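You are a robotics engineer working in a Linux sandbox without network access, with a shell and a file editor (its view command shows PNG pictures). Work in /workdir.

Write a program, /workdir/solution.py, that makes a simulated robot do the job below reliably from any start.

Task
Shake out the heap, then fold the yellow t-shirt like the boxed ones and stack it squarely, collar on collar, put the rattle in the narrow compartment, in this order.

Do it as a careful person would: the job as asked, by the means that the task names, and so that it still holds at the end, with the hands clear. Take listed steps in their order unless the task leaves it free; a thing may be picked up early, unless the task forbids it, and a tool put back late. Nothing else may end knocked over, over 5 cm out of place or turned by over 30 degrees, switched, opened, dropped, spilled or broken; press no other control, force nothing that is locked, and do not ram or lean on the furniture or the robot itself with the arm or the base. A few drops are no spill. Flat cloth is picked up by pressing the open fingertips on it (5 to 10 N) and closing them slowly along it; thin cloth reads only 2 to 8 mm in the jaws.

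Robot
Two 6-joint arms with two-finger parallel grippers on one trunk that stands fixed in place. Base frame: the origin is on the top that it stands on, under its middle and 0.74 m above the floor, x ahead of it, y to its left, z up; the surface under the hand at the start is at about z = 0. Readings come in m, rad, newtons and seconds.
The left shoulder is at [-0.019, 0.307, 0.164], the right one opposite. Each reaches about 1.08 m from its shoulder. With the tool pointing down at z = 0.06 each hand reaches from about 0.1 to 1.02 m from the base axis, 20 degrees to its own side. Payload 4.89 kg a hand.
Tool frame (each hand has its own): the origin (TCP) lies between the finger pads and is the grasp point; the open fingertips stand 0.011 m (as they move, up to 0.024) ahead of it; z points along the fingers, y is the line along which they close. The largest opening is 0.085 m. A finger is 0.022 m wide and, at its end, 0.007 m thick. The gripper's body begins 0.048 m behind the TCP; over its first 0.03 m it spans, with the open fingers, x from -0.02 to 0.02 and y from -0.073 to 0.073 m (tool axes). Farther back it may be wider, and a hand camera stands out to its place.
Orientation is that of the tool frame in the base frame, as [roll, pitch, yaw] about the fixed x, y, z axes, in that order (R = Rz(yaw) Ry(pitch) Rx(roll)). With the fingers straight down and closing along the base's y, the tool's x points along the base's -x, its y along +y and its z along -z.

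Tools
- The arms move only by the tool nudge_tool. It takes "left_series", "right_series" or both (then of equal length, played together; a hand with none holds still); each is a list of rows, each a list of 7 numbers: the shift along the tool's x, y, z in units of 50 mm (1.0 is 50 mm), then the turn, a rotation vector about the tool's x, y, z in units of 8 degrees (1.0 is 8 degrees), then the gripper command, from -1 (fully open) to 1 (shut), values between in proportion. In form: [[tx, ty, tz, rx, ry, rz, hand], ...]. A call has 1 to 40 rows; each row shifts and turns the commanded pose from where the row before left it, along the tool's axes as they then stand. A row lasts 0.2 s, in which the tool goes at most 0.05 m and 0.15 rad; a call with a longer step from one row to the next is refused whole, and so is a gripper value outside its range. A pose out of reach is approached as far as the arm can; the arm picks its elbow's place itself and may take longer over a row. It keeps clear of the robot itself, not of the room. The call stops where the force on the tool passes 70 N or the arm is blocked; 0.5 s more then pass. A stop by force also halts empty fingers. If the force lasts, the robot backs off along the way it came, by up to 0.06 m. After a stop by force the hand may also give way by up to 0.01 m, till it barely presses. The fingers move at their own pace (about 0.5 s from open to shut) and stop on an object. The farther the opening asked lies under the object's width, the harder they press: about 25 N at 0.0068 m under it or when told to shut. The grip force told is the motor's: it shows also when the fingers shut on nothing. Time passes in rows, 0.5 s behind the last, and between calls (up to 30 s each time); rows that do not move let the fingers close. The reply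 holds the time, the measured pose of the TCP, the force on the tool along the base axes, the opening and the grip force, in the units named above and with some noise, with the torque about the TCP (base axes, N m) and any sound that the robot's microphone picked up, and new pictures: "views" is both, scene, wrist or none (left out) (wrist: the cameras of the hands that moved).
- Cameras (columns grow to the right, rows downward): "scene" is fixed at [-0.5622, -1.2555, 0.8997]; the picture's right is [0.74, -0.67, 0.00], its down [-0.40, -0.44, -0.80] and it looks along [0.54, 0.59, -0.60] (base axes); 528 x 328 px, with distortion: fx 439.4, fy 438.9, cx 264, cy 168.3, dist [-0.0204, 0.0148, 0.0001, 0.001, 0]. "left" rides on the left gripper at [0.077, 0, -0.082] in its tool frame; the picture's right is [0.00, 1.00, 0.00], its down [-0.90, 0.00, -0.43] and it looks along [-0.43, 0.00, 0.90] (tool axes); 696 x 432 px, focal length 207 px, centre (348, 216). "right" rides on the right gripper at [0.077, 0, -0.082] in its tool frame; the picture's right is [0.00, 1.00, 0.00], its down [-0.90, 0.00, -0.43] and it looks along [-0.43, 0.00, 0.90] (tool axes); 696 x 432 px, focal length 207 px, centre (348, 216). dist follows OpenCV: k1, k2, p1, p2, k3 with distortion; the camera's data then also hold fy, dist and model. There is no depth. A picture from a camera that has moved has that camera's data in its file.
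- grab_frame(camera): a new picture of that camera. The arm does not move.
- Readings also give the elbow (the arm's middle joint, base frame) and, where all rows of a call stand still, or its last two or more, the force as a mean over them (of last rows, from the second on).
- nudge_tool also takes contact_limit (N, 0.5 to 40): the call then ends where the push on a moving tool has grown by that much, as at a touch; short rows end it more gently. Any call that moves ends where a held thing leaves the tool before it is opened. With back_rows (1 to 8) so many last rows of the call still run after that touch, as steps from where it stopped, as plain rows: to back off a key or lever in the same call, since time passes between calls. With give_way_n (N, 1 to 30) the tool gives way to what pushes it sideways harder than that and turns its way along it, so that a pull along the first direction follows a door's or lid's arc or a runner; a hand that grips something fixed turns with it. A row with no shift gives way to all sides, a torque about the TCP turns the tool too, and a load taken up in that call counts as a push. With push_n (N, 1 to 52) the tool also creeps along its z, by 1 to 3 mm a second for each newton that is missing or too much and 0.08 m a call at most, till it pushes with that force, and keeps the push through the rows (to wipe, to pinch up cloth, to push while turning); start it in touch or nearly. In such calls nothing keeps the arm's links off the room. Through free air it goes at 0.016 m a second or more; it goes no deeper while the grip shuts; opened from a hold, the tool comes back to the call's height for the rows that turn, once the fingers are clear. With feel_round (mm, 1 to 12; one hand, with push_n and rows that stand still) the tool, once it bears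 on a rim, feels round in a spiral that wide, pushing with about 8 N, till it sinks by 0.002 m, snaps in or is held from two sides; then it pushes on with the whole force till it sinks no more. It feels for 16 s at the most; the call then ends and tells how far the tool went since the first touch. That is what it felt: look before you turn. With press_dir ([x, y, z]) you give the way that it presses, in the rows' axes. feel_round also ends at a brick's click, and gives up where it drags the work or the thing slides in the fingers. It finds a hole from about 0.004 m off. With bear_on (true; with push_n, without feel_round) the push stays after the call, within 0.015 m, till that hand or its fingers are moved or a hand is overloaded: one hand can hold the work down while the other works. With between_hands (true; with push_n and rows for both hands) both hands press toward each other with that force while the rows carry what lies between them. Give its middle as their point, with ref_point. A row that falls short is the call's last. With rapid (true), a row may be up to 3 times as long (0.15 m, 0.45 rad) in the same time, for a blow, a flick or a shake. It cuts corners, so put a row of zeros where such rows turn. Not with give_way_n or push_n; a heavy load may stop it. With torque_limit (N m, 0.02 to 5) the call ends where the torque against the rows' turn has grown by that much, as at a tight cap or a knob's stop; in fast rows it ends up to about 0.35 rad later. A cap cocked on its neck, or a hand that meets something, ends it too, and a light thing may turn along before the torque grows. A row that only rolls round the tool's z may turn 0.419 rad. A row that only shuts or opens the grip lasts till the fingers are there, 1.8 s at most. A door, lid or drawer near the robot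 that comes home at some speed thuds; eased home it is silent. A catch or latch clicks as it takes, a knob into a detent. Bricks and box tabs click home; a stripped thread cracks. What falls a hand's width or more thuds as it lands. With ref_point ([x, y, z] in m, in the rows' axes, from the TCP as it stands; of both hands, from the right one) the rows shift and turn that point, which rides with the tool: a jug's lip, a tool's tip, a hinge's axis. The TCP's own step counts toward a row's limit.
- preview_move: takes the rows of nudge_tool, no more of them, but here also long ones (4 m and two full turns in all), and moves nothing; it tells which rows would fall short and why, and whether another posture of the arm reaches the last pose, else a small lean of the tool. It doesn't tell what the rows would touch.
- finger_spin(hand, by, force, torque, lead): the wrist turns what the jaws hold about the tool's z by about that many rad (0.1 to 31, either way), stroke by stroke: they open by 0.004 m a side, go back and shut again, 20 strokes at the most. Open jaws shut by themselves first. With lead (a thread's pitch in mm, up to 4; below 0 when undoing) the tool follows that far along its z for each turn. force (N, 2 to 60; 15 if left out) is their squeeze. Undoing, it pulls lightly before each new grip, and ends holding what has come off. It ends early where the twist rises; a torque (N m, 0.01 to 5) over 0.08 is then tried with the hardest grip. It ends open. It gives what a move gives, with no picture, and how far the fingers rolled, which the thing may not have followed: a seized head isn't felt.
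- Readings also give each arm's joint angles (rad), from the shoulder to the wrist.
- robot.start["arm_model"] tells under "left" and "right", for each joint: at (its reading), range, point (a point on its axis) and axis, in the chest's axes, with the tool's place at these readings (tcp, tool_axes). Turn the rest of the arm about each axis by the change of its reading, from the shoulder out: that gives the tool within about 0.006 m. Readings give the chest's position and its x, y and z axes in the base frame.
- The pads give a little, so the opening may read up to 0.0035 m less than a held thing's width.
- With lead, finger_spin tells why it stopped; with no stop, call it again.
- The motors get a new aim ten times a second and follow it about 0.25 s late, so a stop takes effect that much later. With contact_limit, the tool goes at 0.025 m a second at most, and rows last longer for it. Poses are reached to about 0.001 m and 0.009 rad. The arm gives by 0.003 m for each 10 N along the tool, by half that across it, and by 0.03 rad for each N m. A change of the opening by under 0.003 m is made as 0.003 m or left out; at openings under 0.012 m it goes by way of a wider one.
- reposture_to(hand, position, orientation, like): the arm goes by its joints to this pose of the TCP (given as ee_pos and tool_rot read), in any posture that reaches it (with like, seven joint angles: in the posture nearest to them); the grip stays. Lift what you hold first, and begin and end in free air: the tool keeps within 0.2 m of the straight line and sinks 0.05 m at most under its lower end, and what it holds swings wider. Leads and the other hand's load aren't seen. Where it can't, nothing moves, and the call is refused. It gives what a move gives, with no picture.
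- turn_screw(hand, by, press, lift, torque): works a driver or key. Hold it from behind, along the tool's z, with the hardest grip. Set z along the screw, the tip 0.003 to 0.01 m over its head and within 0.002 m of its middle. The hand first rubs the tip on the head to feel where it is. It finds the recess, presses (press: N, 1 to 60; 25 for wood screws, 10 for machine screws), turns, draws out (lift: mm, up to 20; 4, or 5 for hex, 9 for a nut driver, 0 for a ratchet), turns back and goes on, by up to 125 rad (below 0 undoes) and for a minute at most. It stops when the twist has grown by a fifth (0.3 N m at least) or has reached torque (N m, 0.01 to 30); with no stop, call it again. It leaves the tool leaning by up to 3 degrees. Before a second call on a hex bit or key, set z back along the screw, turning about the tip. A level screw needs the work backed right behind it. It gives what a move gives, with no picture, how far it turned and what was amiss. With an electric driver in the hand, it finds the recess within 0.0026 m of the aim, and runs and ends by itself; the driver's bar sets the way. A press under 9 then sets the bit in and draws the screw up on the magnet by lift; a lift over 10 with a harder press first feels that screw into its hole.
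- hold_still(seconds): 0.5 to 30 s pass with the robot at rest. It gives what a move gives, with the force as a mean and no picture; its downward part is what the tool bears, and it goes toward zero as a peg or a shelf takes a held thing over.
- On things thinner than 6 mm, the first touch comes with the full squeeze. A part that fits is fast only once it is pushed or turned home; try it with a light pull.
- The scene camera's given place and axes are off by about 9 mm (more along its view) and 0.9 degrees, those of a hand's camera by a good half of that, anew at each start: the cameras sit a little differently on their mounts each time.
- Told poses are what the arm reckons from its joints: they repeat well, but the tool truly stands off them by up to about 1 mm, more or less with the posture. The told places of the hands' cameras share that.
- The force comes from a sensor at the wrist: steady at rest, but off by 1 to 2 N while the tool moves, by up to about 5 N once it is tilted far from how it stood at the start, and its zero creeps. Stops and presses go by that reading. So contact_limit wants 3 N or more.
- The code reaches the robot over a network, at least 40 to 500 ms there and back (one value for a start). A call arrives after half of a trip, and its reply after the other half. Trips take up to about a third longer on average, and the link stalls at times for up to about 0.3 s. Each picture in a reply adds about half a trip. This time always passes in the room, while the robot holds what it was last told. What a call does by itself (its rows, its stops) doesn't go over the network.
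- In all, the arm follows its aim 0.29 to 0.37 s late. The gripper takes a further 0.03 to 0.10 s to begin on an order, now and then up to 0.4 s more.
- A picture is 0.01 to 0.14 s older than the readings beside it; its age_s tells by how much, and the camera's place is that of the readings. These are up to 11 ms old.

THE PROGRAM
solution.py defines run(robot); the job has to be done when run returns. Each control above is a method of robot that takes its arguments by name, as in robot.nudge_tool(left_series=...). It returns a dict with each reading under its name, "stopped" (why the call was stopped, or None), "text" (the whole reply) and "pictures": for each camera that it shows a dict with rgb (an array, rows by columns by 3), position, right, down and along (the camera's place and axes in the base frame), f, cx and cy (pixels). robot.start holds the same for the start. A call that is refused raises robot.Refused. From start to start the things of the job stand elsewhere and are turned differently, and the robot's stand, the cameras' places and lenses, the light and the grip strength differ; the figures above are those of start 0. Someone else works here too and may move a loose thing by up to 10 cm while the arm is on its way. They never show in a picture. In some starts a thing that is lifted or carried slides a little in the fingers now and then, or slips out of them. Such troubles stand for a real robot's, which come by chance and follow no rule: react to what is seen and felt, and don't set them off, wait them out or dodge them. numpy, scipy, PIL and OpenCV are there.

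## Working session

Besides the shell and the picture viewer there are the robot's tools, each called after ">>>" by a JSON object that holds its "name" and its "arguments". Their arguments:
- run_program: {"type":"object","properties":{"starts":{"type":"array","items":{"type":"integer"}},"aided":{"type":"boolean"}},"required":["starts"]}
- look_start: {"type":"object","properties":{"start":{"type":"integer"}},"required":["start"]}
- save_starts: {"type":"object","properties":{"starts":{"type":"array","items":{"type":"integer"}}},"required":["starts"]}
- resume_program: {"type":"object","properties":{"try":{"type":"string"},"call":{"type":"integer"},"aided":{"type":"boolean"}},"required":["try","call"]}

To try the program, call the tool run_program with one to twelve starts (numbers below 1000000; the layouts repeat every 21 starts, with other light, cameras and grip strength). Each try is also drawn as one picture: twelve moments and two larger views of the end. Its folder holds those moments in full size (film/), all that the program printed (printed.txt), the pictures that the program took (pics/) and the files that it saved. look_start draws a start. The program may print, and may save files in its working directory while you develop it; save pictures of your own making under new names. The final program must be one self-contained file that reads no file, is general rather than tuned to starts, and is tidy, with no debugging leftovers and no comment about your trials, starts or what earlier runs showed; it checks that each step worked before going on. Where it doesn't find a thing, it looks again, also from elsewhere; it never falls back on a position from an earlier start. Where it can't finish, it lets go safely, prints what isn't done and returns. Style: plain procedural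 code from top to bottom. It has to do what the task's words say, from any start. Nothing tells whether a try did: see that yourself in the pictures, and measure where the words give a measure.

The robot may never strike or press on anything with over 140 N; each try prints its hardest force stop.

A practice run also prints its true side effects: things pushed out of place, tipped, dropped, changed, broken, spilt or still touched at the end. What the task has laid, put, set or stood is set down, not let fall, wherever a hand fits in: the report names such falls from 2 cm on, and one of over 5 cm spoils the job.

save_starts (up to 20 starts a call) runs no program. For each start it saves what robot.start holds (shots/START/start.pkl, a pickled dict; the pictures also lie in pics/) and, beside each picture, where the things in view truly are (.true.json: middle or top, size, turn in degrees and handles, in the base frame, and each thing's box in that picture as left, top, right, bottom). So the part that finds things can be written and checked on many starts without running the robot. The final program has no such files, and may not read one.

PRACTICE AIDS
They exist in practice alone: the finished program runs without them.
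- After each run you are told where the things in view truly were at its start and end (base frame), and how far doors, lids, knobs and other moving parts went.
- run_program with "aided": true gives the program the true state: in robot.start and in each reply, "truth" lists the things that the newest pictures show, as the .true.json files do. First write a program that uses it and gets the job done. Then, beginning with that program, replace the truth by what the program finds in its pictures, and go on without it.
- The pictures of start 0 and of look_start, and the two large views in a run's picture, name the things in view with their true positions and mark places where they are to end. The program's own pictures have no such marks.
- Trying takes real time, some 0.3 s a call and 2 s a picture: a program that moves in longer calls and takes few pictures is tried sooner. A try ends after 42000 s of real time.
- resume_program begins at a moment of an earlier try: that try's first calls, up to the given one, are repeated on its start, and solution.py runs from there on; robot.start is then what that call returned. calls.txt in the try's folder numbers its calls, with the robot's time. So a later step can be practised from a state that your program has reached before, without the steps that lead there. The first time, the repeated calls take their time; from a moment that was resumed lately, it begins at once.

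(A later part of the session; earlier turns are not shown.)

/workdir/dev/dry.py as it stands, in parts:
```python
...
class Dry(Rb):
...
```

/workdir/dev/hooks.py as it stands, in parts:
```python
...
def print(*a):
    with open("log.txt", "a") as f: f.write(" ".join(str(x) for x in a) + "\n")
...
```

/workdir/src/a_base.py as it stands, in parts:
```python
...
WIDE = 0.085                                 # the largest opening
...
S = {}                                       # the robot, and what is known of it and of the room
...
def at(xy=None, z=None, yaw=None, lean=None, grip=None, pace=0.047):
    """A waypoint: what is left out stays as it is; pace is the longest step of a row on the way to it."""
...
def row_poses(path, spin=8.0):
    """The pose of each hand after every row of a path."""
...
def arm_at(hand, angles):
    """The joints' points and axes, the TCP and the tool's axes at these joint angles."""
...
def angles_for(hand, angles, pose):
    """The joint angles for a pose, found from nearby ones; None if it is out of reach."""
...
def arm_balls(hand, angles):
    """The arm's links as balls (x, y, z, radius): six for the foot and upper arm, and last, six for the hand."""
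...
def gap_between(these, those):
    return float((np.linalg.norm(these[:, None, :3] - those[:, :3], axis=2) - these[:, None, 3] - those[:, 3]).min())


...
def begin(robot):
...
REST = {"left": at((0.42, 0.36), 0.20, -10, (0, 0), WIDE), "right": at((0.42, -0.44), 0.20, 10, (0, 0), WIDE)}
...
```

```bash
cd /workdir; for s in 111 117 122; do echo == $s; grep -B3 -A4 "fell short" runs/016_start$s/log.txt | cut -c1-220; done; cat runs/016_start111/calls.txt | cut -c1-250 | sed -n 8,14p; cat dev/e8.py; cut -c1-300 runs/017_start112/log.txt | head -40
```

```text
== 111
 14 move  5 rows t=32.2 dt=5.6 real 19 l [0.419 0.36  0.224] w=0.0852 F=[0.0, -0.2, 0.3] r [ 0.014 -0.114  0.103] w=0.0852 F=[0.0, 0.5, 0.1] 
  p005 rattle (array([ 0.008, -0.093,  0.015]), 16) [{'centre': [0.006, -0.093, 0.016], 'yaw': 16.0, 'tilt': 0}]
 16 move  5 rows t=34.7 dt=2.5 real 8 r [ 0.011 -0.101  0.051] w=0.0428 F=[0.1, -1.9, 5.2] 
Trying again: a move ended early: it fell short
 17 move 40 rows t=44.7 dt=10.0 real 42 l [0.421 0.36  0.224] w=0.0852 F=[0.0, -0.5, 0.2] r [ 0.404 -0.158  0.117] w=0.0020 F=[0.0, 0.5, -0.2] 
 18 move 10 rows t=47.9 dt=3.2 real 13 l [0.42  0.36  0.224] w=0.0852 F=[0.1, 0.0, 0.1] r [ 0.42  -0.28   0.155] w=0.0456 F=[-0.6, 0.1, -0.3] 
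 19 move  9 rows t=50.9 dt=3.0 real 12 l [0.42  0.36  0.224] w=0.0852 F=[-0.5, -0.1, -0.1] r [ 0.248 -0.06   0.243] w=0.0852 F=[-0.2, 0.3, -0.4] 
  p006 rattle (array([-0.02 , -0.114,  0.016]), 15) [{'centre': [-0.015, -0.112, 0.016], 'yaw': 15.0, 'tilt': 0}]
== 117
  8 move  7 rows t=11.9 dt=3.0 real 11 l [0.421 0.359 0.224] w=0.0853 F=[0.2, 0.7, 0.2] r [ 0.129 -0.783  0.243] w=0.0853 F=[0.2, 0.3, 0.5] 
  p002 comp {'middle': array([ 0.029, -0.734]), 'axis': array([0.128, 0.992]), 'length': np.float64(0.20400000000000018)} [{'top': [0.03, -0.743, 0.004], 'yaw': -98.0}]
 10 move 18 rows t=15.2 dt=3.3 real 12 l [0.419 0.36  0.224] w=0.0853 F=[0.0, 0.9, 0.0] r [ 0.184 -0.444  0.245] w=0.0853 F=[-0.3, -0.4, -0.2] 
Trying again: a move ended early: it fell short
 11 move  2 rows t=16.5 dt=1.3 real 5 l [0.419 0.36  0.224] w=0.0853 F=[0.2, 0.8, -0.1] r [ 0.184 -0.444  0.245] w=0.0853 F=[-0.2, -0.4, -0.1] 
 12 move 11 rows t=18.0 dt=1.5 real 6 l [0.419 0.36  0.224] w=0.0853 F=[0.0, 0.8, 0.0] r [ 0.185 -0.443  0.245] w=0.0853 F=[0.2, -0.5, 0.1] 
Trying again: a move ended early: it fell short
 13 move  2 rows t=19.4 dt=1.4 real 5 l [0.419 0.36  0.224] w=0.0853 F=[0.1, 0.9, 0.1] r [ 0.185 -0.443  0.245] w=0.0853 F=[0.4, -0.6, -0.1] 
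 14 move 11 rows t=20.8 dt=1.4 real 6 l [0.419 0.36  0.224] w=0.0853 F=[0.1, 0.9, 0.0] r [ 0.185 -0.44   0.245] w=0.0853 F=[-0.4, 0.3, -0.1] 
Trying again: a move ended early: it fell short
 15 move  2 rows t=22.1 dt=1.3 real 5 l [0.419 0.36  0.224] w=0.0853 F=[-0.1, 1.0, -0.1] r [ 0.185 -0.44   0.244] w=0.0853 F=[-0.4, 0.0, -0.1] 
 16 move 11 rows t=23.5 dt=1.4 real 5 l [0.42  0.36  0.224] w=0.0853 F=[0.2, 0.5, 0.3] r [ 0.185 -0.437  0.244] w=0.0853 F=[0.1, 0.1, 0.0] 
Trying again: a move ended early: it fell short
 17 move  2 rows t=24.9 dt=1.4 real 6 l [0.42  0.36  0.224] w=0.0853 F=[0.0, 0.5, 0.3] r [ 0.185 -0.437  0.244] w=0.0853 F=[0.3, -0.2, 0.1] 
 18 move 11 rows t=28.1 dt=3.2 real 13 l [0.419 0.359 0.224] w=0.0853 F=[0.3, 0.8, -0.1] r [ 0.247 -0.06   0.242] w=0.0853 F=[0.0, -0.4, -0.2] 
  p003 rattle (array([ 0.083, -0.031,  0.016]), -89) [{'centre': [0.083, -0.029, 0.016], 'yaw': -88.0, 'tilt': 0}]
 20 move 15 rows t=38.2 dt=10.1 real 33 l [0.42  0.36  0.225] w=0.0853 F=[-0.4, 0.4, -0.2] r [ 0.085 -0.093  0.102] w=0.0853 F=[-1.3, 1.4, 2.3] 
== 122
  8 move  6 rows t=12.5 dt=3.0 real 14 l [0.42  0.359 0.224] w=0.0850 F=[-0.2, -0.3, 0.2] r [ 0.139 -0.7    0.244] w=0.0850 F=[-0.2, -0.1, 1.4] 
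  p002 comp {'middle': array([ 0.034, -0.647]), 'axis': array([ 0.054, -0.999]), 'length': np.float64(0.2160000000000002)} [{'top': [0.035, -0.664, 0.004], 'yaw': -87.0}]
 10 move 16 rows t=15.5 dt=3.0 real 13 l [0.42  0.361 0.224] w=0.0850 F=[-0.4, -0.1, 0.3] r [ 0.178 -0.464  0.244] w=0.0850 F=[-0.8, -0.5, 1.3] 
Trying again: a move ended early: it fell short
 11 move  2 rows t=16.9 dt=1.4 real 7 l [0.42  0.361 0.224] w=0.0850 F=[-0.7, -0.1, 0.3] r [ 0.178 -0.464  0.244] w=0.0850 F=[-0.7, -0.6, 1.0] 
 12 move  9 rows t=19.8 dt=2.9 real 14 l [0.42  0.36  0.224] w=0.0850 F=[-0.5, -1.0, -0.1] r [ 0.137 -0.7    0.243] w=0.0850 F=[-0.4, -0.4, 0.4] 
  p003 rattle None [{'centre': [0.096, 0.118, 0.016], 'yaw': 56.0, 'tilt': 0}]
 14 move  4 rows t=22.2 dt=2.4 real 10 l [0.42  0.359 0.224] w=0.0850 F=[-0.3, -0.9, -0.1] r [ 0.128 -0.764  0.242] w=0.0850 F=[0.1, -0.5, 2.3] 
8 13.8 s nudge_tool
9 14.3 s grab_frame
10 19.6 s nudge_tool
11 20.1 s grab_frame
12 26.6 s nudge_tool
13 27.1 s grab_frame
14 32.2 s nudge_tool
def pv(path):
    rows = row_poses(path); n = len(next(iter(rows.values()))); k = -(-n // 40)
    idx = list(range(n))[::-k][::-1]
    t0 = time.time()
    r = S["robot"].preview_move(**{h + "_series": series(h, [rows[h][i] for i in idx]) for h in rows})
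    print("PREVIEW", n, "rows, room %.3f real %.1f" % (clearance(path), time.time() - t0), {k: v for k, v in r.items() if k != "pictures"})
    for h in rows: print(h, np.array([rows[h][i][:6] for i in idx])[::3])
def run(robot):
    begin(Spy(robot)); S["wall"] = 0.74
    try:
        travel({"right": at((0.125, -0.783), 0.22, 0, (-15, 0), WIDE)})
        pv(next(routes({"right": at((0.24, -0.06), 0.22, 0, (-20, 0), WIDE)})))
        pv({"right": [at((0.4, -0.5))]})
        travel({"right": at((0.42, -0.44), 0.22, 0, (-20, 0), WIDE)})
        travel({"right": at((0.24, -0.06), 0.22, 0, (-20, 0), WIDE)})
        rattle = {"middle": np.array([0.016, 0.085, 0.0155]), "axis": along(179)}
        pile = {'origin': np.array([ 0.263, -0.648]), 'axis': np.array([-0.969, -0.248]), 'length': 0.218}
        comp = {'middle': np.array([-0.014, -0.694]), 'axis': np.array([ 0.244, -0.97 ]), 'length': 0.216}
        n = 0
        for plan in rattle_plans(rattle, comp, pile):
            hand = plan["hand"]
            found = route({hand: plan["hover"]}, {hand: plan["reach"] + plan["carry"]})
            if found:
                print(hand, plan["width"], plan["reach"][-1]); pv(chain(found[0], {hand: plan["reach"] + plan["carry"]})); n += 1
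                if n > 11: break
    except Exception:
        print(traceback.format_exc())
  1 move 11 rows t=3.1 dt=3.1 real 12 l [0.419 0.36  0.225] w=0.0850 F=[0.1, -0.3, 0.4] r [ 0.131 -0.782  0.243] w=0.0850 F=[0.6, 0.0, 0.2] 
PREVIEW 18 rows, room 0.035 real 1.8 {'stopped': None, 'text': 'every row is in reach', 'every row is in reach': '', 'truth': [{'name': 'yellow t-shirt', 'centre': [0.504, -0.648, 0.028], 'corners': [[0.401, -0.585, 0.013], [0.506, -0.76, 0.011], [0.627, -0.677, 0.007], [0.492, -0.549, 0.038]], 'top
left [[  0.42   0.36   0.2  -10.     0.     0.  ]
 [  0.42   0.36   0.2  -10.     0.     0.  ]
 [  0.42   0.36   0.2  -10.     0.     0.  ]
 [  0.42   0.36   0.2  -10.     0.     0.  ]
 [  0.42   0.36   0.2  -10.     0.     0.  ]
 [  0.42   0.36   0.2  -10.     0.     0.  ]]
right [[  0.125  -0.783   0.22    0.    -15.      0.   ]
 [  0.147  -0.647   0.22    0.    -15.938   0.   ]
 [  0.168  -0.512   0.22    0.    -16.875   0.   ]
 [  0.19   -0.376   0.22    0.    -17.812   0.   ]
 [  0.211  -0.241   0.22    0.    -18.75    0.   ]
 [  0.233  -0.105   0.22    0.    -19.688   0.   ]]
PREVIEW 9 rows, room 0.035 real 1.1 {'stopped': None, 'text': 'every row is in reach', 'every row is in reach': '', 'truth': [{'name': 'yellow t-shirt', 'centre': [0.504, -0.648, 0.028], 'corners': [[0.401, -0.585, 0.013], [0.506, -0.76, 0.011], [0.627, -0.677, 0.007], [0.492, -0.549, 0.038]], 'top_
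right [[  0.156  -0.752   0.22    0.    -15.      0.   ]
 [  0.247  -0.657   0.22    0.    -15.      0.   ]
 [  0.339  -0.563   0.22    0.    -15.      0.   ]]
  2 move 12 rows t=7.3 dt=4.2 real 10 l [0.421 0.36  0.224] w=0.0850 F=[0.2, -0.1, 0.3] r [ 0.429 -0.439  0.242] w=0.0850 F=[0.1, -0.3, -0.3] 
  3 move 11 rows t=10.6 dt=3.3 real 11 l [0.419 0.359 0.224] w=0.0850 F=[0.1, -0.2, 0.6] r [ 0.248 -0.061  0.243] w=0.0850 F=[1.2, -0.3, 0.1] 
right 0.012 [  0.014   0.083   0.007  -2.852 -15.384 -13.41      nan   0.02 ]
PREVIEW 28 rows, room 0.004 real 15.1 {'stopped': None, 'text': "right hand would fall short: row 14, 15 (row 14: the arm would meet the robot's body; short by 0.008 m and 0.0 rad; another posture of the arm reaches the last pose)", 'right hand would fall short': "row 14, 15 (row 14: the arm would m
left [[  0.42   0.36   0.2  -10.     0.     0.  ]
 [  0.42   0.36   0.2  -10.     0.     0.  ]
 [  0.42   0.36   0.2  -10.     0.     0.  ]
 [  0.42   0.36   0.2  -10.     0.     0.  ]
 [  0.42   0.36   0.2  -10.     0.     0.  ]
 [  0.42   0.36   0.2  -10.     0.     0.  ]
 [  0.42   0.36   0.2  -10.     0.     0.  ]
 [  0.42   0.36   0.2  -10.     0.     0.  ]
 [  0.42   0.36   0.2  -10.     0.     0.  ]
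 [  0.42   0.36   0.2  -10.     0.     0.  ]]
right [[  0.24   -0.06    0.22    0.    -20.      0.   ]
 [  0.151   0.009   0.181  -1.222 -18.022  -5.747]
 [  0.063   0.077   0.143  -2.445 -16.043 -11.494]
 [  0.033   0.1     0.104  -2.852 -15.384 -13.41 ]
 [  0.022   0.09    0.035  -2.852 -15.384 -13.41 ]
 [  0.034   0.083   0.022  -2.852 -15.384 -13.41 ]
 [  0.136   0.083   0.054  -2.852 -15.384 -13.41 ]
 [  0.243   0.049   0.07   -2.852 -15.384 -13.41 ]
```

```bash
cd /workdir; cat > /tmp/t2.py <<'E'
exec(open('/workdir/dev/dry.py').read())
begin(Dry(0)); S['wall']=0.74
def q_for(p):
    q=S['angles']['right']
    for r in row_poses({'right':[at((0.42,p[1]),0.2),p]})['right']:
        q=angles_for('right',q,r)
    return q
for name,p in (('fail',at((0.178,-0.44),0.22,0,(-17.5,0),WIDE)),('fail2',at((0.17,-0.464),0.22,0,(-17,0),WIDE)),('comp',at((0.125,-0.68),0.22,0,(-15,0),WIDE)),('tow',at((0.06,-0.65),0.06,-90,(35,0),0)),('tow',at((0.06,-0.65),0.06,90,(35,0),0)),('rest',REST['right'])):
    q=q_for(p)
    if q is None: print(name,None); continue
    b=arm_balls('right',q); j=arm_at('right',q)[0]
    print(name,q,'self %.3f'%gap_between(b[:6],b[-6:]),'wrist r',np.hypot(*(j[3:,:2]-j[0,:2]).T), 'tip r %.3f'%np.hypot(*(p[:2]-j[0,:2])))
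print(np.array(S['model']['right']['range']))
E
python /tmp/t2.py
```

```text
fail [-0.839 -0.913  0.     2.303  1.182  1.797 -0.816] self 0.052 wrist r [0.05  0.143 0.169] tip r 0.120
fail2 [-0.998 -0.944  0.     2.316  1.208  1.819 -0.977] self 0.051 wrist r [0.041 0.14  0.164] tip r 0.118
comp [-1.571 -0.57   0.     2.256  1.686  1.833 -1.571] self 0.153 wrist r [0.16  0.209 0.281] tip r 0.268
tow [-2.663 -0.397  0.     2.58   1.627  1.304 -1.169] self 0.021 wrist r [0.157 0.206 0.249] tip r 0.230Traceback (most recent call last):
  File "/tmp/t2.py", line 9, in <module>
    q=q_for(p)
  File "/tmp/t2.py", line 6, in q_for
    q=angles_for('right',q,r)
  File "/workdir/src/a_base.py", line 132, in angles_for
    angles, (goal, goal_axes) = angles.copy(), tool_frame(pose)
                                ^^^^^^^^^^^
AttributeError: 'NoneType' object has no attribute 'copy'
```

```bash
cd /workdir; for s in 0 1 2 3 4 5; do ls runs/008_start$s/p*_cloth.pkl | tail -n +3 | tr '\n' ' '; echo; done; python dev/show.py v/a.png 5 0.85 $(for s in 0 1 2 3 4 5; do ls runs/008_start$s/p*_cloth.pkl | tail -n +3 | head -5; done)
```

```text
runs/008_start0/p004_cloth.pkl runs/008_start0/p005_cloth.pkl runs/008_start0/p007_cloth.pkl runs/008_start0/p009_cloth.pkl 
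runs/008_start1/p004_cloth.pkl runs/008_start1/p005_cloth.pkl runs/008_start1/p007_cloth.pkl runs/008_start1/p009_cloth.pkl 
runs/008_start2/p004_cloth.pkl runs/008_start2/p005_cloth.pkl runs/008_start2/p007_cloth.pkl runs/008_start2/p009_cloth.pkl 
runs/008_start3/p004_cloth.pkl runs/008_start3/p005_cloth.pkl runs/008_start3/p007_cloth.pkl 
runs/008_start4/p004_cloth.pkl runs/008_start4/p005_cloth.pkl runs/008_start4/p007_cloth.pkl runs/008_start4/p009_cloth.pkl 
runs/008_start5/p004_cloth.pkl runs/008_start5/p005_cloth.pkl runs/008_start5/p007_cloth.pkl runs/008_start5/p009_cloth.pkl 
```

View /workdir/v/a.png

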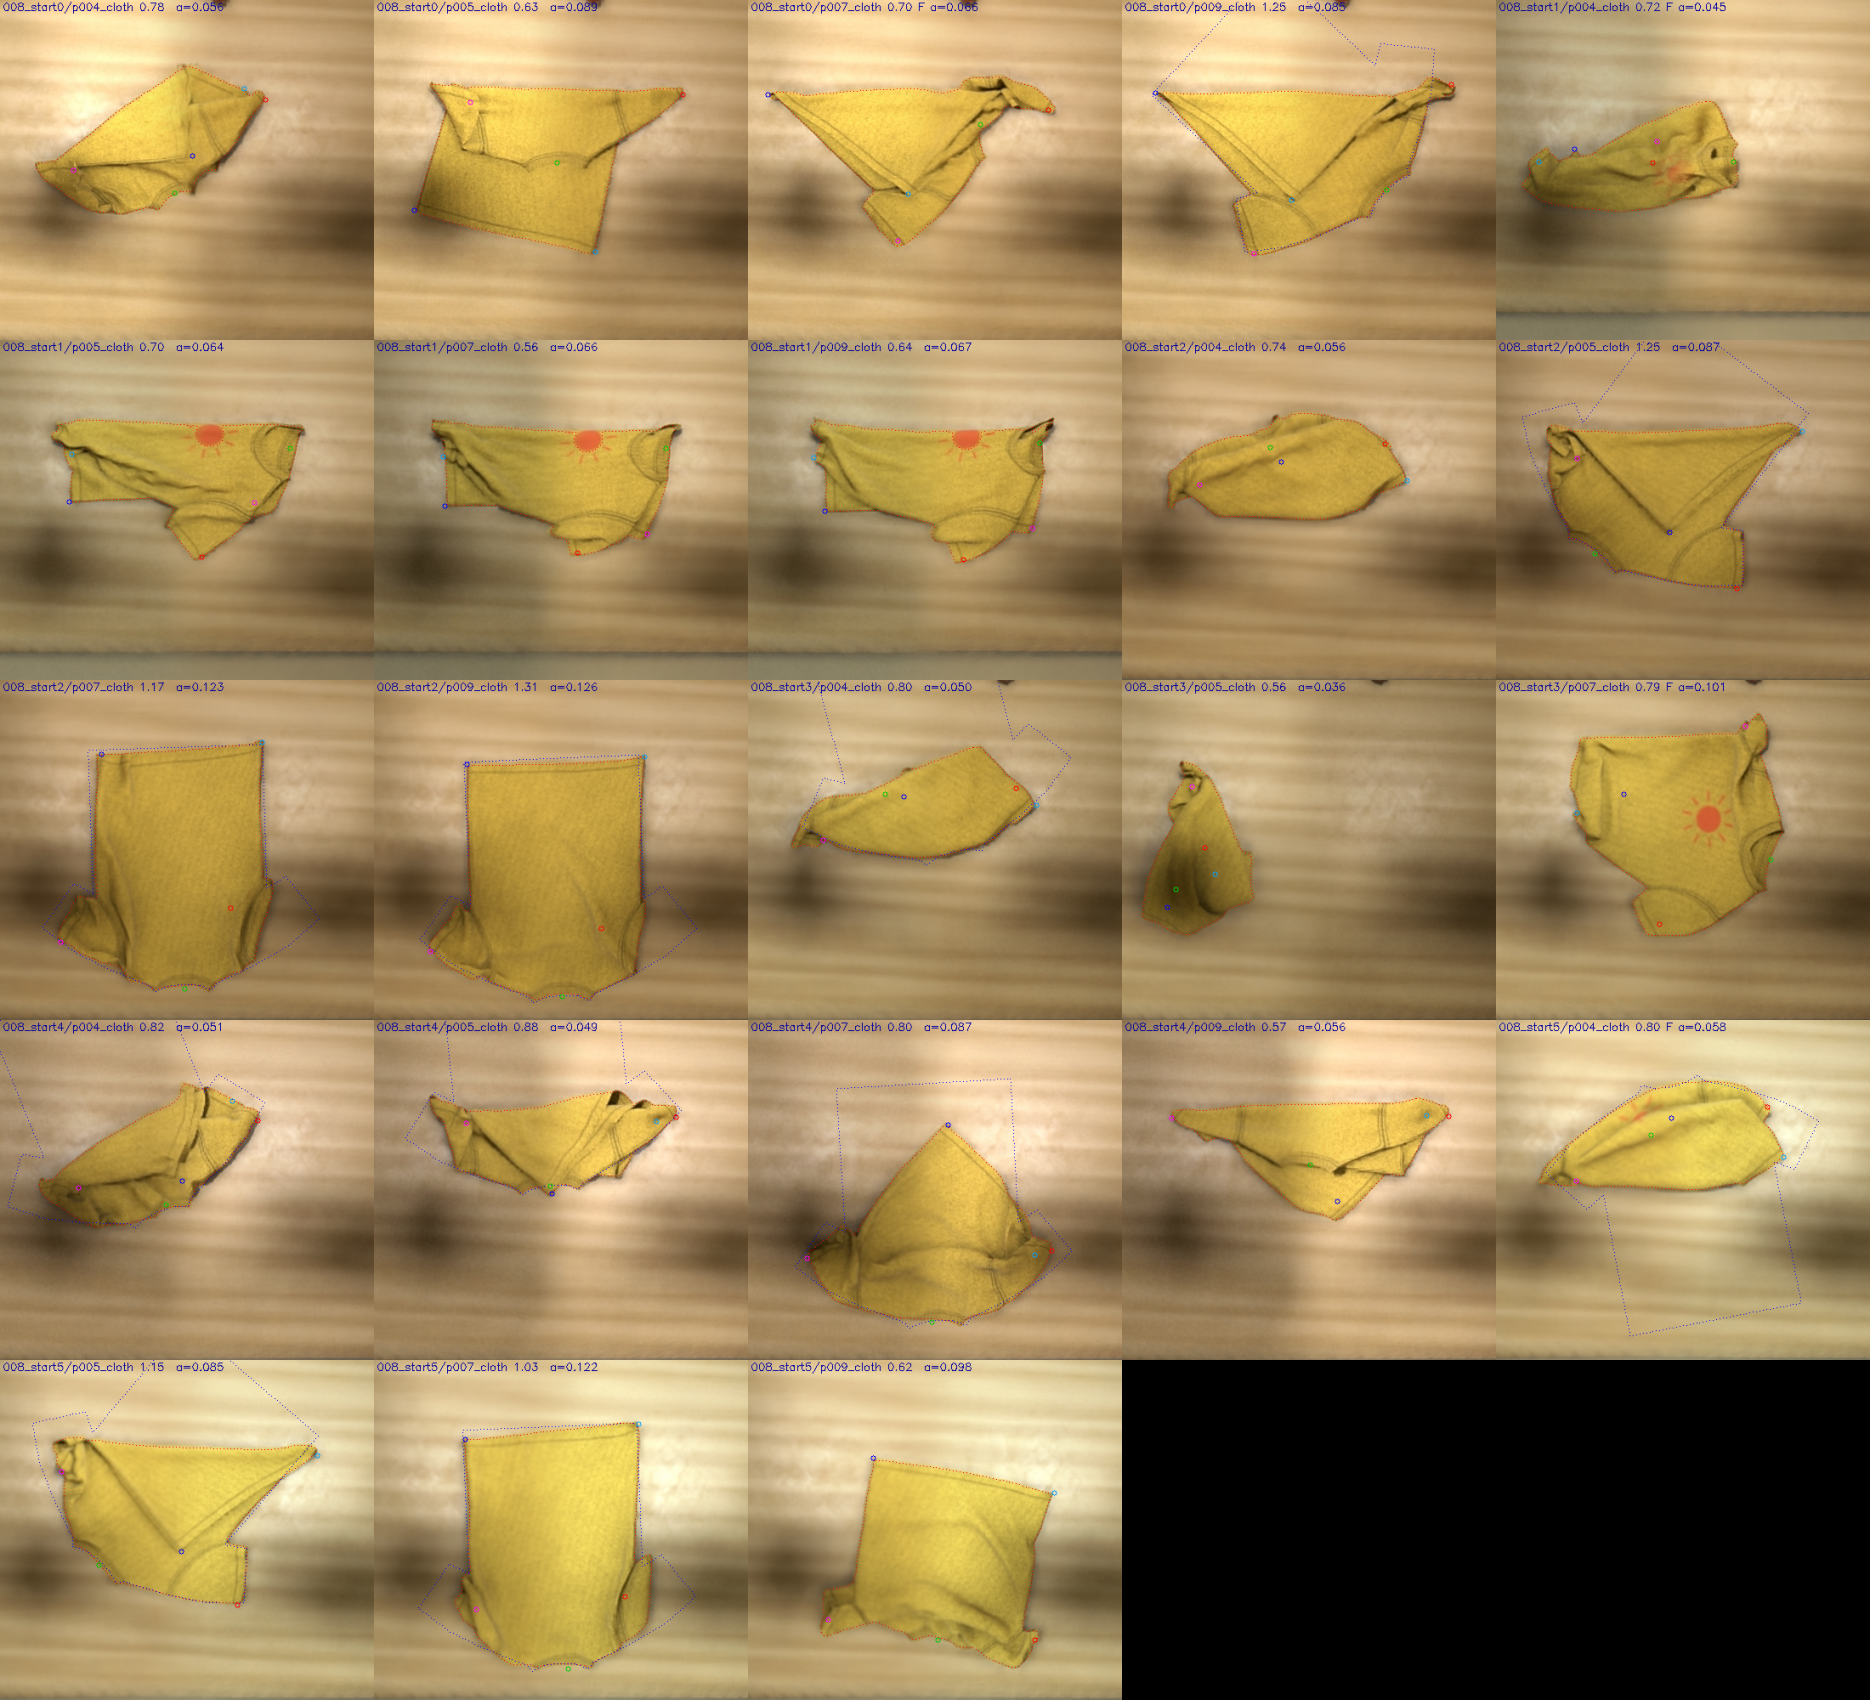

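```bash
cd /workdir; ls runs/009_start2 runs/010_start5 runs/013_start2 runs/014_start2 | tr '\n' ' '; RAW=1 python dev/big.py v/a.png 6 1.2 runs/009_start2/p*_cloth.pkl runs/010_start5/p*_cloth.pkl runs/011_start2/p*_cloth.pkl runs/012_start2/p*_cloth.pkl runs/013_start2/p*_cloth.pkl runs/014_start2/p*_cloth.pkl; for r in 011_start2 012_start2 013_start2 014_start2; do echo == $r; sed -n '/^_move\|^def run/,$p' runs/$r/solution.py | tail -32; done
```

```text
runs/009_start2: calls.txt film film.png log.txt printed.txt solution.py  runs/010_start5: calls.txt film film.png log.txt printed.txt solution.py  runs/013_start2: calls.txt film film.png log.txt p001_cloth.pkl p002_right.pkl pics printed.txt solution.py  runs/014_start2: calls.txt film film.png log.txt p001_cloth.pkl pics printed.txt solution.py == 011_start2
_move = move
def move(path, **o):
    r = _move(path, **o)
    if D.get("watch") and any(S["pose"][h][6] < 0.01 for h in HANDS): peek(*D["watch"])
    return r
def run(robot):
    begin(Spy(robot)); S["wall"] = 0.739
    pile = {'origin': np.array([0.346, -0.688]), 'axis': np.array([-1.0, 0.017]), 'length': 0.213, 'width': 0.175, 'top': 0.046}
    try:
        cloth = see_cloth(); shirt = read_shirt(cloth); print("  ", shows(shirt))
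        D["watch"] = ["scene"]
        shake_by_shoulders(cloth, shirt, 0.135)
        cloth = see_cloth(); shirt = read_shirt(cloth); print("  ", shows(shirt))
        D["watch"] = ["left", "right"]
        for side in (1, -1):
            fold_side(cloth, shirt, side, 0.091)
            cloth = see_cloth(); shirt = follow_shirt(cloth, shirt)
        fold_hem(cloth, shirt, 0.228)
        cloth = see_cloth(look_at(on_shirt(shirt, 0.115, 0.0)), 0.012); pack = rectangle(cloth, shirt["axis"]); print("pack", pack)
        REST["left"] = at((0.50, 0.20), 0.10, -90, (0, -45), WIDE)
        D["watch"] = ["left", "scene"]
        stack(pack, pile)
        c = on_shirt(pile, 0.115, 0.0)
        see_cloth(look_from({"right": at(c + (0.09, 0), 0.22, 0, (-20, 0), WIDE)}), 0.06)
        peek("scene")
    except Exception:
        print(traceback.format_exc())
== 012_start2
_move = move
def move(path, **o):
    r = _move(path, **o)
    if D.get("watch") and any(S["pose"][h][6] < 0.01 for h in HANDS): peek(*D["watch"])
    return r
def run(robot):
    begin(Spy(robot)); S["wall"] = 0.739
    pile = {'origin': np.array([0.346, -0.688]), 'axis': np.array([-1.0, 0.017]), 'length': 0.213, 'width': 0.175, 'top': 0.046}
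    try:
        cloth = see_cloth(); shirt = rectangle(cloth, np.array([-1.0, 0.0])); print(shirt)
        D["watch"] = ["scene"]
        fold_hem(cloth, shirt, 0.228)
        cloth = see_cloth(look_at(on_shirt(shirt, 0.115, 0.0)), 0.012); pack = rectangle(cloth, shirt["axis"]); print("pack", pack)
        REST["left"] = at((0.50, 0.20), 0.10, -90, (0, -45), WIDE)
        D["watch"] = ["left", "scene"]
        stack(pack, pile)
        c = on_shirt(pile, 0.115, 0.0)
        see_cloth(look_from({"right": at(c + (0.09, 0), 0.22, 0, (-20, 0), WIDE)}), 0.06)
        peek("scene")
    except Exception:
        print(traceback.format_exc())
== 013_start2
_move = move
def move(path, **o):
    r = _move(path, **o)
    if D.get("watch") and any(S["pose"][h][6] < 0.01 for h in HANDS): peek(*D["watch"])
    return r
def run(robot):
    begin(Spy(robot)); S["wall"] = 0.751
    pile = {'origin': np.array([0.346, -0.688]), 'axis': np.array([-1.0, 0.017]), 'length': 0.213, 'width': 0.175, 'top': 0.046}
    try:
        cloth = see_cloth(); shirt = rectangle(cloth, np.array([-1.0, 0.0])); print(shirt)
        D["watch"] = ["scene"]
        D["watch"] = ["right"]
        fold_collar(cloth, shirt, 0.218)
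        cloth = see_cloth(look_at(on_shirt(shirt, 0.33, 0.0)), 0.015); pack = rectangle(cloth, -shirt["axis"]); print("pack", pack)
        D["watch"] = ["right", "scene"]
        stack(pack, pile)
        c = on_shirt(pile, 0.115, 0.0)
        see_cloth(look_from({"right": at(c + (0.09, 0), 0.22, 0, (-20, 0), WIDE)}), 0.06)
        peek("scene")
    except Exception:
        print(traceback.format_exc())
== 014_start2
_move = move
def move(path, **o):
    r = _move(path, **o)
    if D.get("watch") and any(S["pose"][h][6] < 0.01 for h in HANDS): peek(*D["watch"])
    return r
def run(robot):
    begin(Spy(robot)); S["wall"] = 0.742
    pile = {'origin': np.array([0.346, -0.688]), 'axis': np.array([-1.0, 0.017]), 'length': 0.213, 'width': 0.175, 'top': 0.046}
    try:
        cloth = see_cloth(look_at(np.array([0.585, -0.047])), 0.015); pack = rectangle(cloth, np.array([-1.0, 0.0])); print("pack", pack)
        turn_over(cloth, pack)
        cloth = see_cloth(look_at(on_shirt(pack, 0.33, 0.0)), 0.015); pack = rectangle(cloth, -pack["axis"]); print("pack", pack)
        D["watch"] = ["right", "scene"]
        stack(pack, pile)
        c = on_shirt(pile, 0.115, 0.0)
        see_cloth(look_from({"right": at(c + (0.09, 0), 0.22, 0, (-20, 0), WIDE)}), 0.06)
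        peek("scene")
    except Exception:
        print(traceback.format_exc())Traceback (most recent call last):
  File "/workdir/dev/big.py", line 5, in <module>
    d=pickle.load(open(f,'rb')); S['wall']=d['wall']
                  ~~~~^^^^^^^^
FileNotFoundError: [Errno 2] No such file or directory: 'runs/009_start2/p*_cloth.pkl'
```

View /workdir/v/a.png

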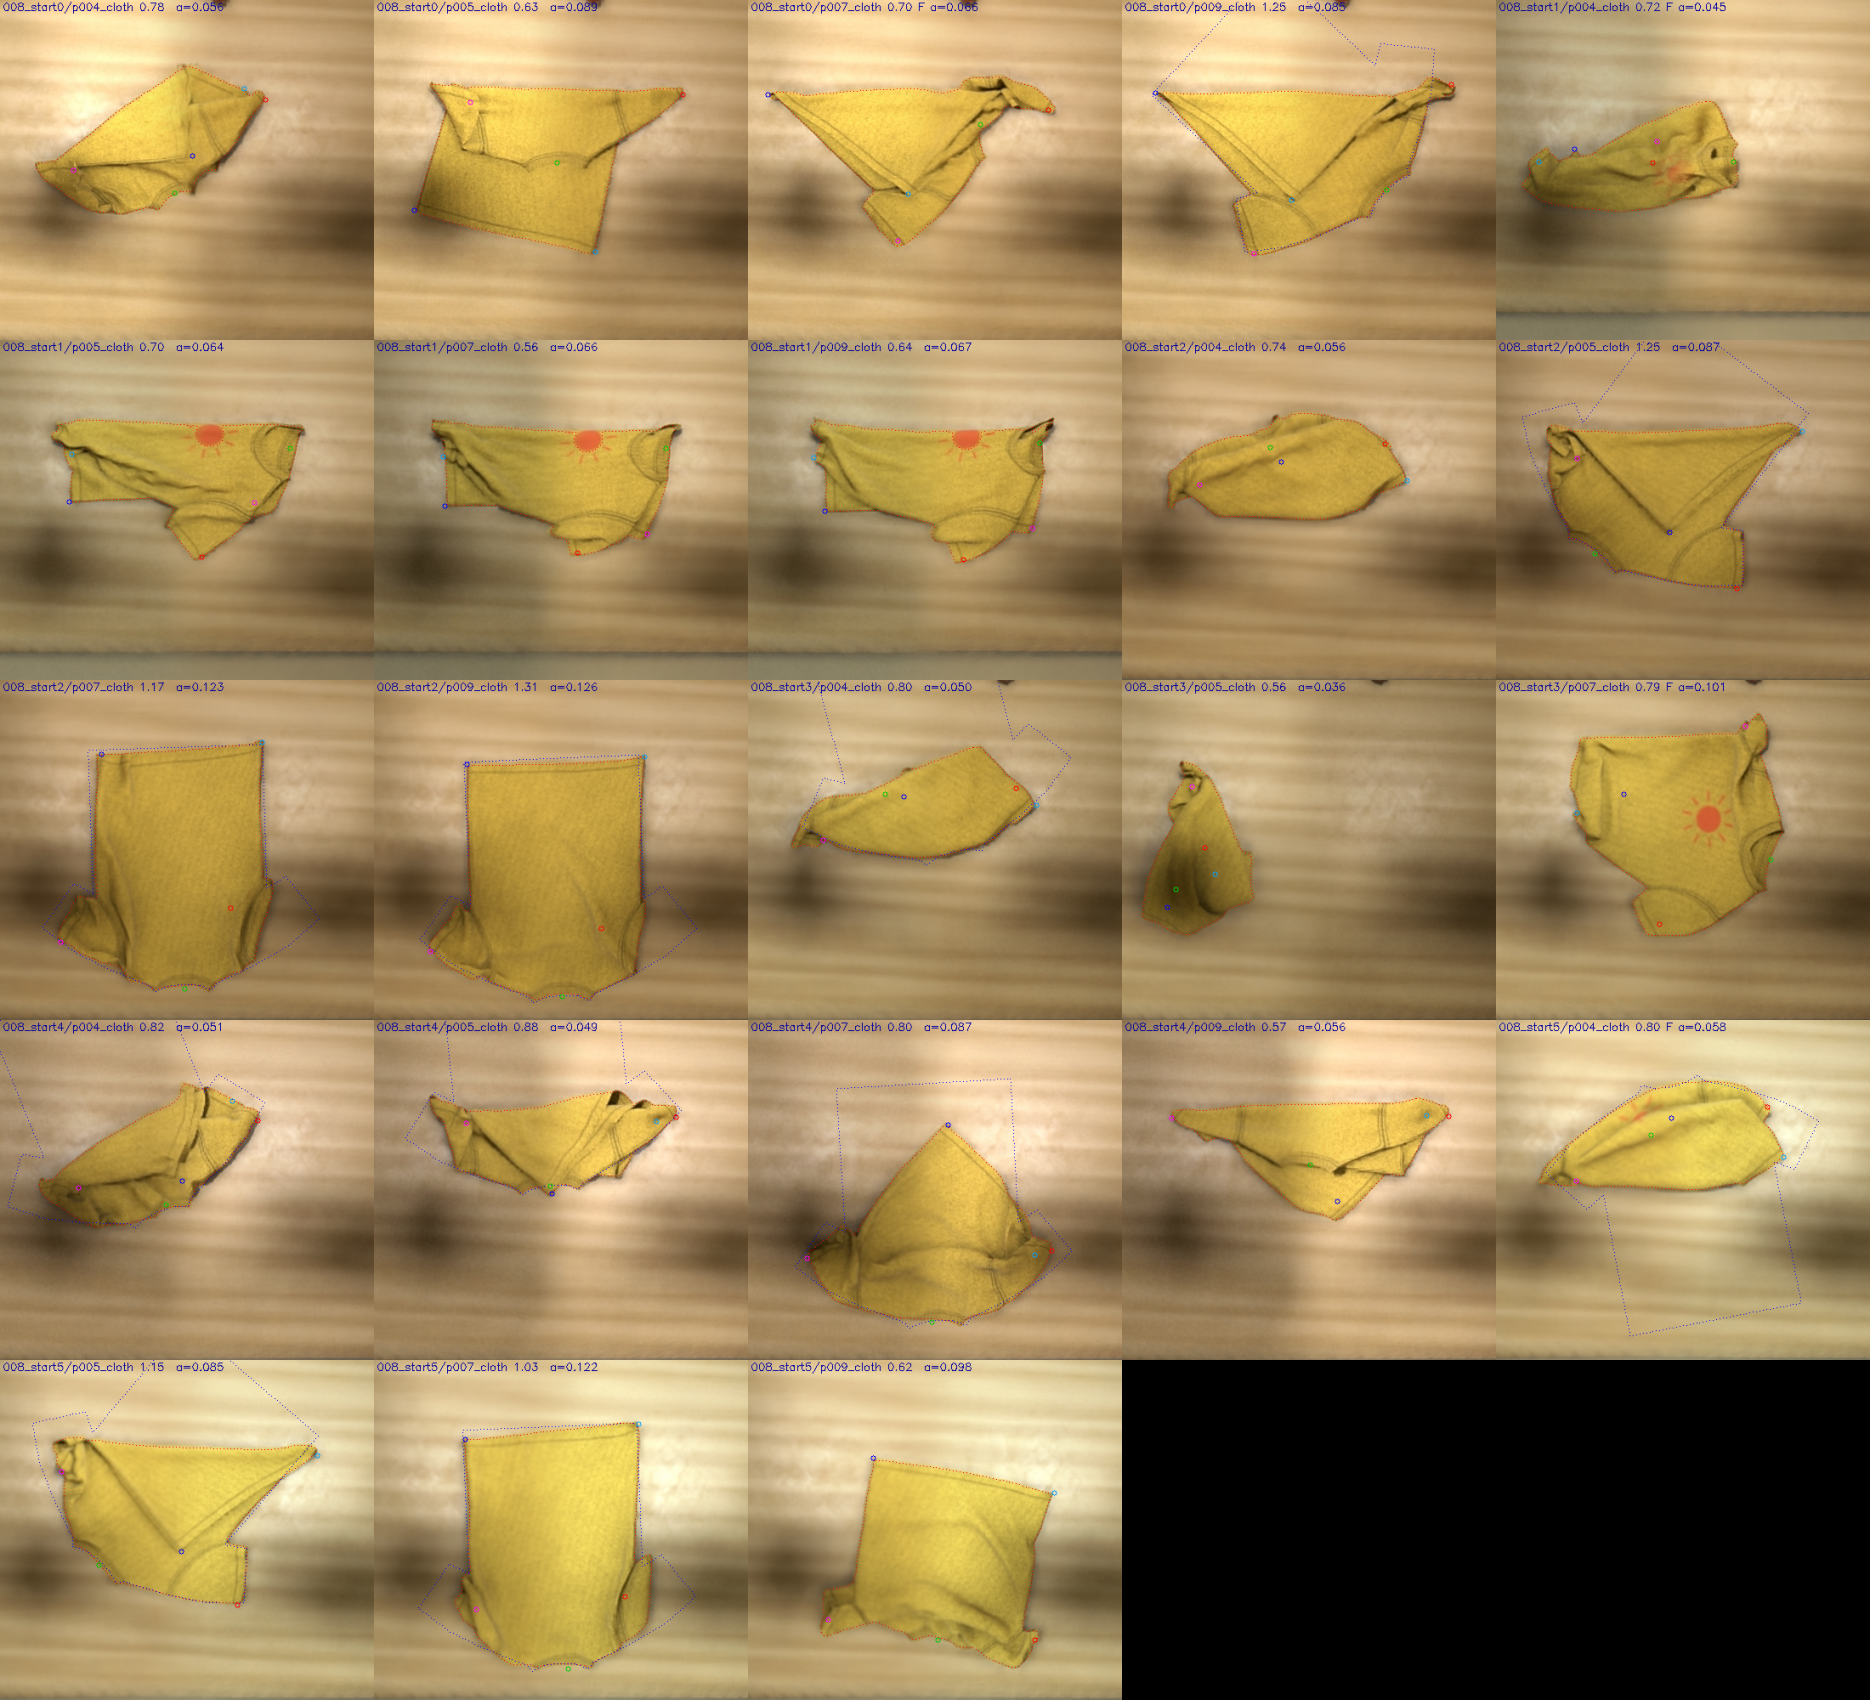

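```bash
cd /workdir; RAW=1 python dev/big.py v/a.png 5 1.2 runs/011_start2/p*_cloth.pkl runs/012_start2/p*_cloth.pkl runs/013_start2/p*_cloth.pkl runs/013_start2/p002_right.pkl; cut -c1-200 runs/013_start2/log.txt | tail -22
```

```text
  1 move  3 rows t=104.7 dt=1.3 real 2 l [0.43  0.1   0.314] w=0.0853 F=[0.6, -0.3, 0.0] r [ 0.43  -0.18   0.314] w=0.0848 F=[-0.6, -0.3, -1.1] 
  p001 cloth size 0.0721 whole True print 0 {'centre': [0.496, -0.05, 0.009], 'corners': [[0.268, 0.045, 0.01], [0.288, -0.141, 0.002], [0.677, -0.131, 0.009], [0.687, 0.035, 0.005]], 'top_z': 0.046, 
{'origin': array([ 0.698, -0.049]), 'axis': array([-1.  ,  0.01]), 'length': np.float64(0.43072956153681824), 'width': np.float64(0.17658558232944196)}
  plan room 0.005 cpu 2.1 {'left': array([  0.674,   0.02 ,  -0.003, -90.555,  -0.067,  -6.961,   0.035]), 'right': array([ 0.659, -0.116, -0.003, 89.445,  0.067,  6.961,  0.035])}  
  4 move 13 rows t=111.2 dt=6.5 real 36 l [0.674 0.023 0.027] w=0.0360 F=[-1.0, -1.2, 15.3] r [ 0.659 -0.118  0.028] w=0.0356 F=[-1.8, 0.0, 14.2] 
  5 move 10 rows t=113.9 dt=2.7 real 54 l [0.564 0.024 0.101] w=0.0036 F=[0.5, -0.5, 0.1] r [ 0.555 -0.118  0.097] w=0.0000 F=[0.3, -0.2, -0.6] 
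  peek p002 {'centre': [0.489, -0.047, 0.014], 'corners': [[0.271, 0.046, 0.01], [0.29, -0.14, 0.003], [0.628, -0.117, 0.018], [0.576, 0.042, 0.013]], 'top_z': 0.088, 'own_corners': [[0.291, -0.094, 0
Traceback (most recent call last):
  File "solution.py", line 1012, in run
    fold_collar(cloth, shirt, 0.218)
    ~~~~~~~~~~~^^^^^^^^^^^^^^^^^^^^^
  File "solution.py", line 888, in fold_collar
    fold_over(grips, shirt["axis"], 0.026, 0.05, 0.42)
    ~~~~~~~~~^^^^^^^^^^^^^^^^^^^^^^^^^^^^^^^^^^^^^^^^^
  File "solution.py", line 850, in fold_over
    raise Trouble("a pinch came up empty")
<run_path>.Trouble: a pinch came up empty
```

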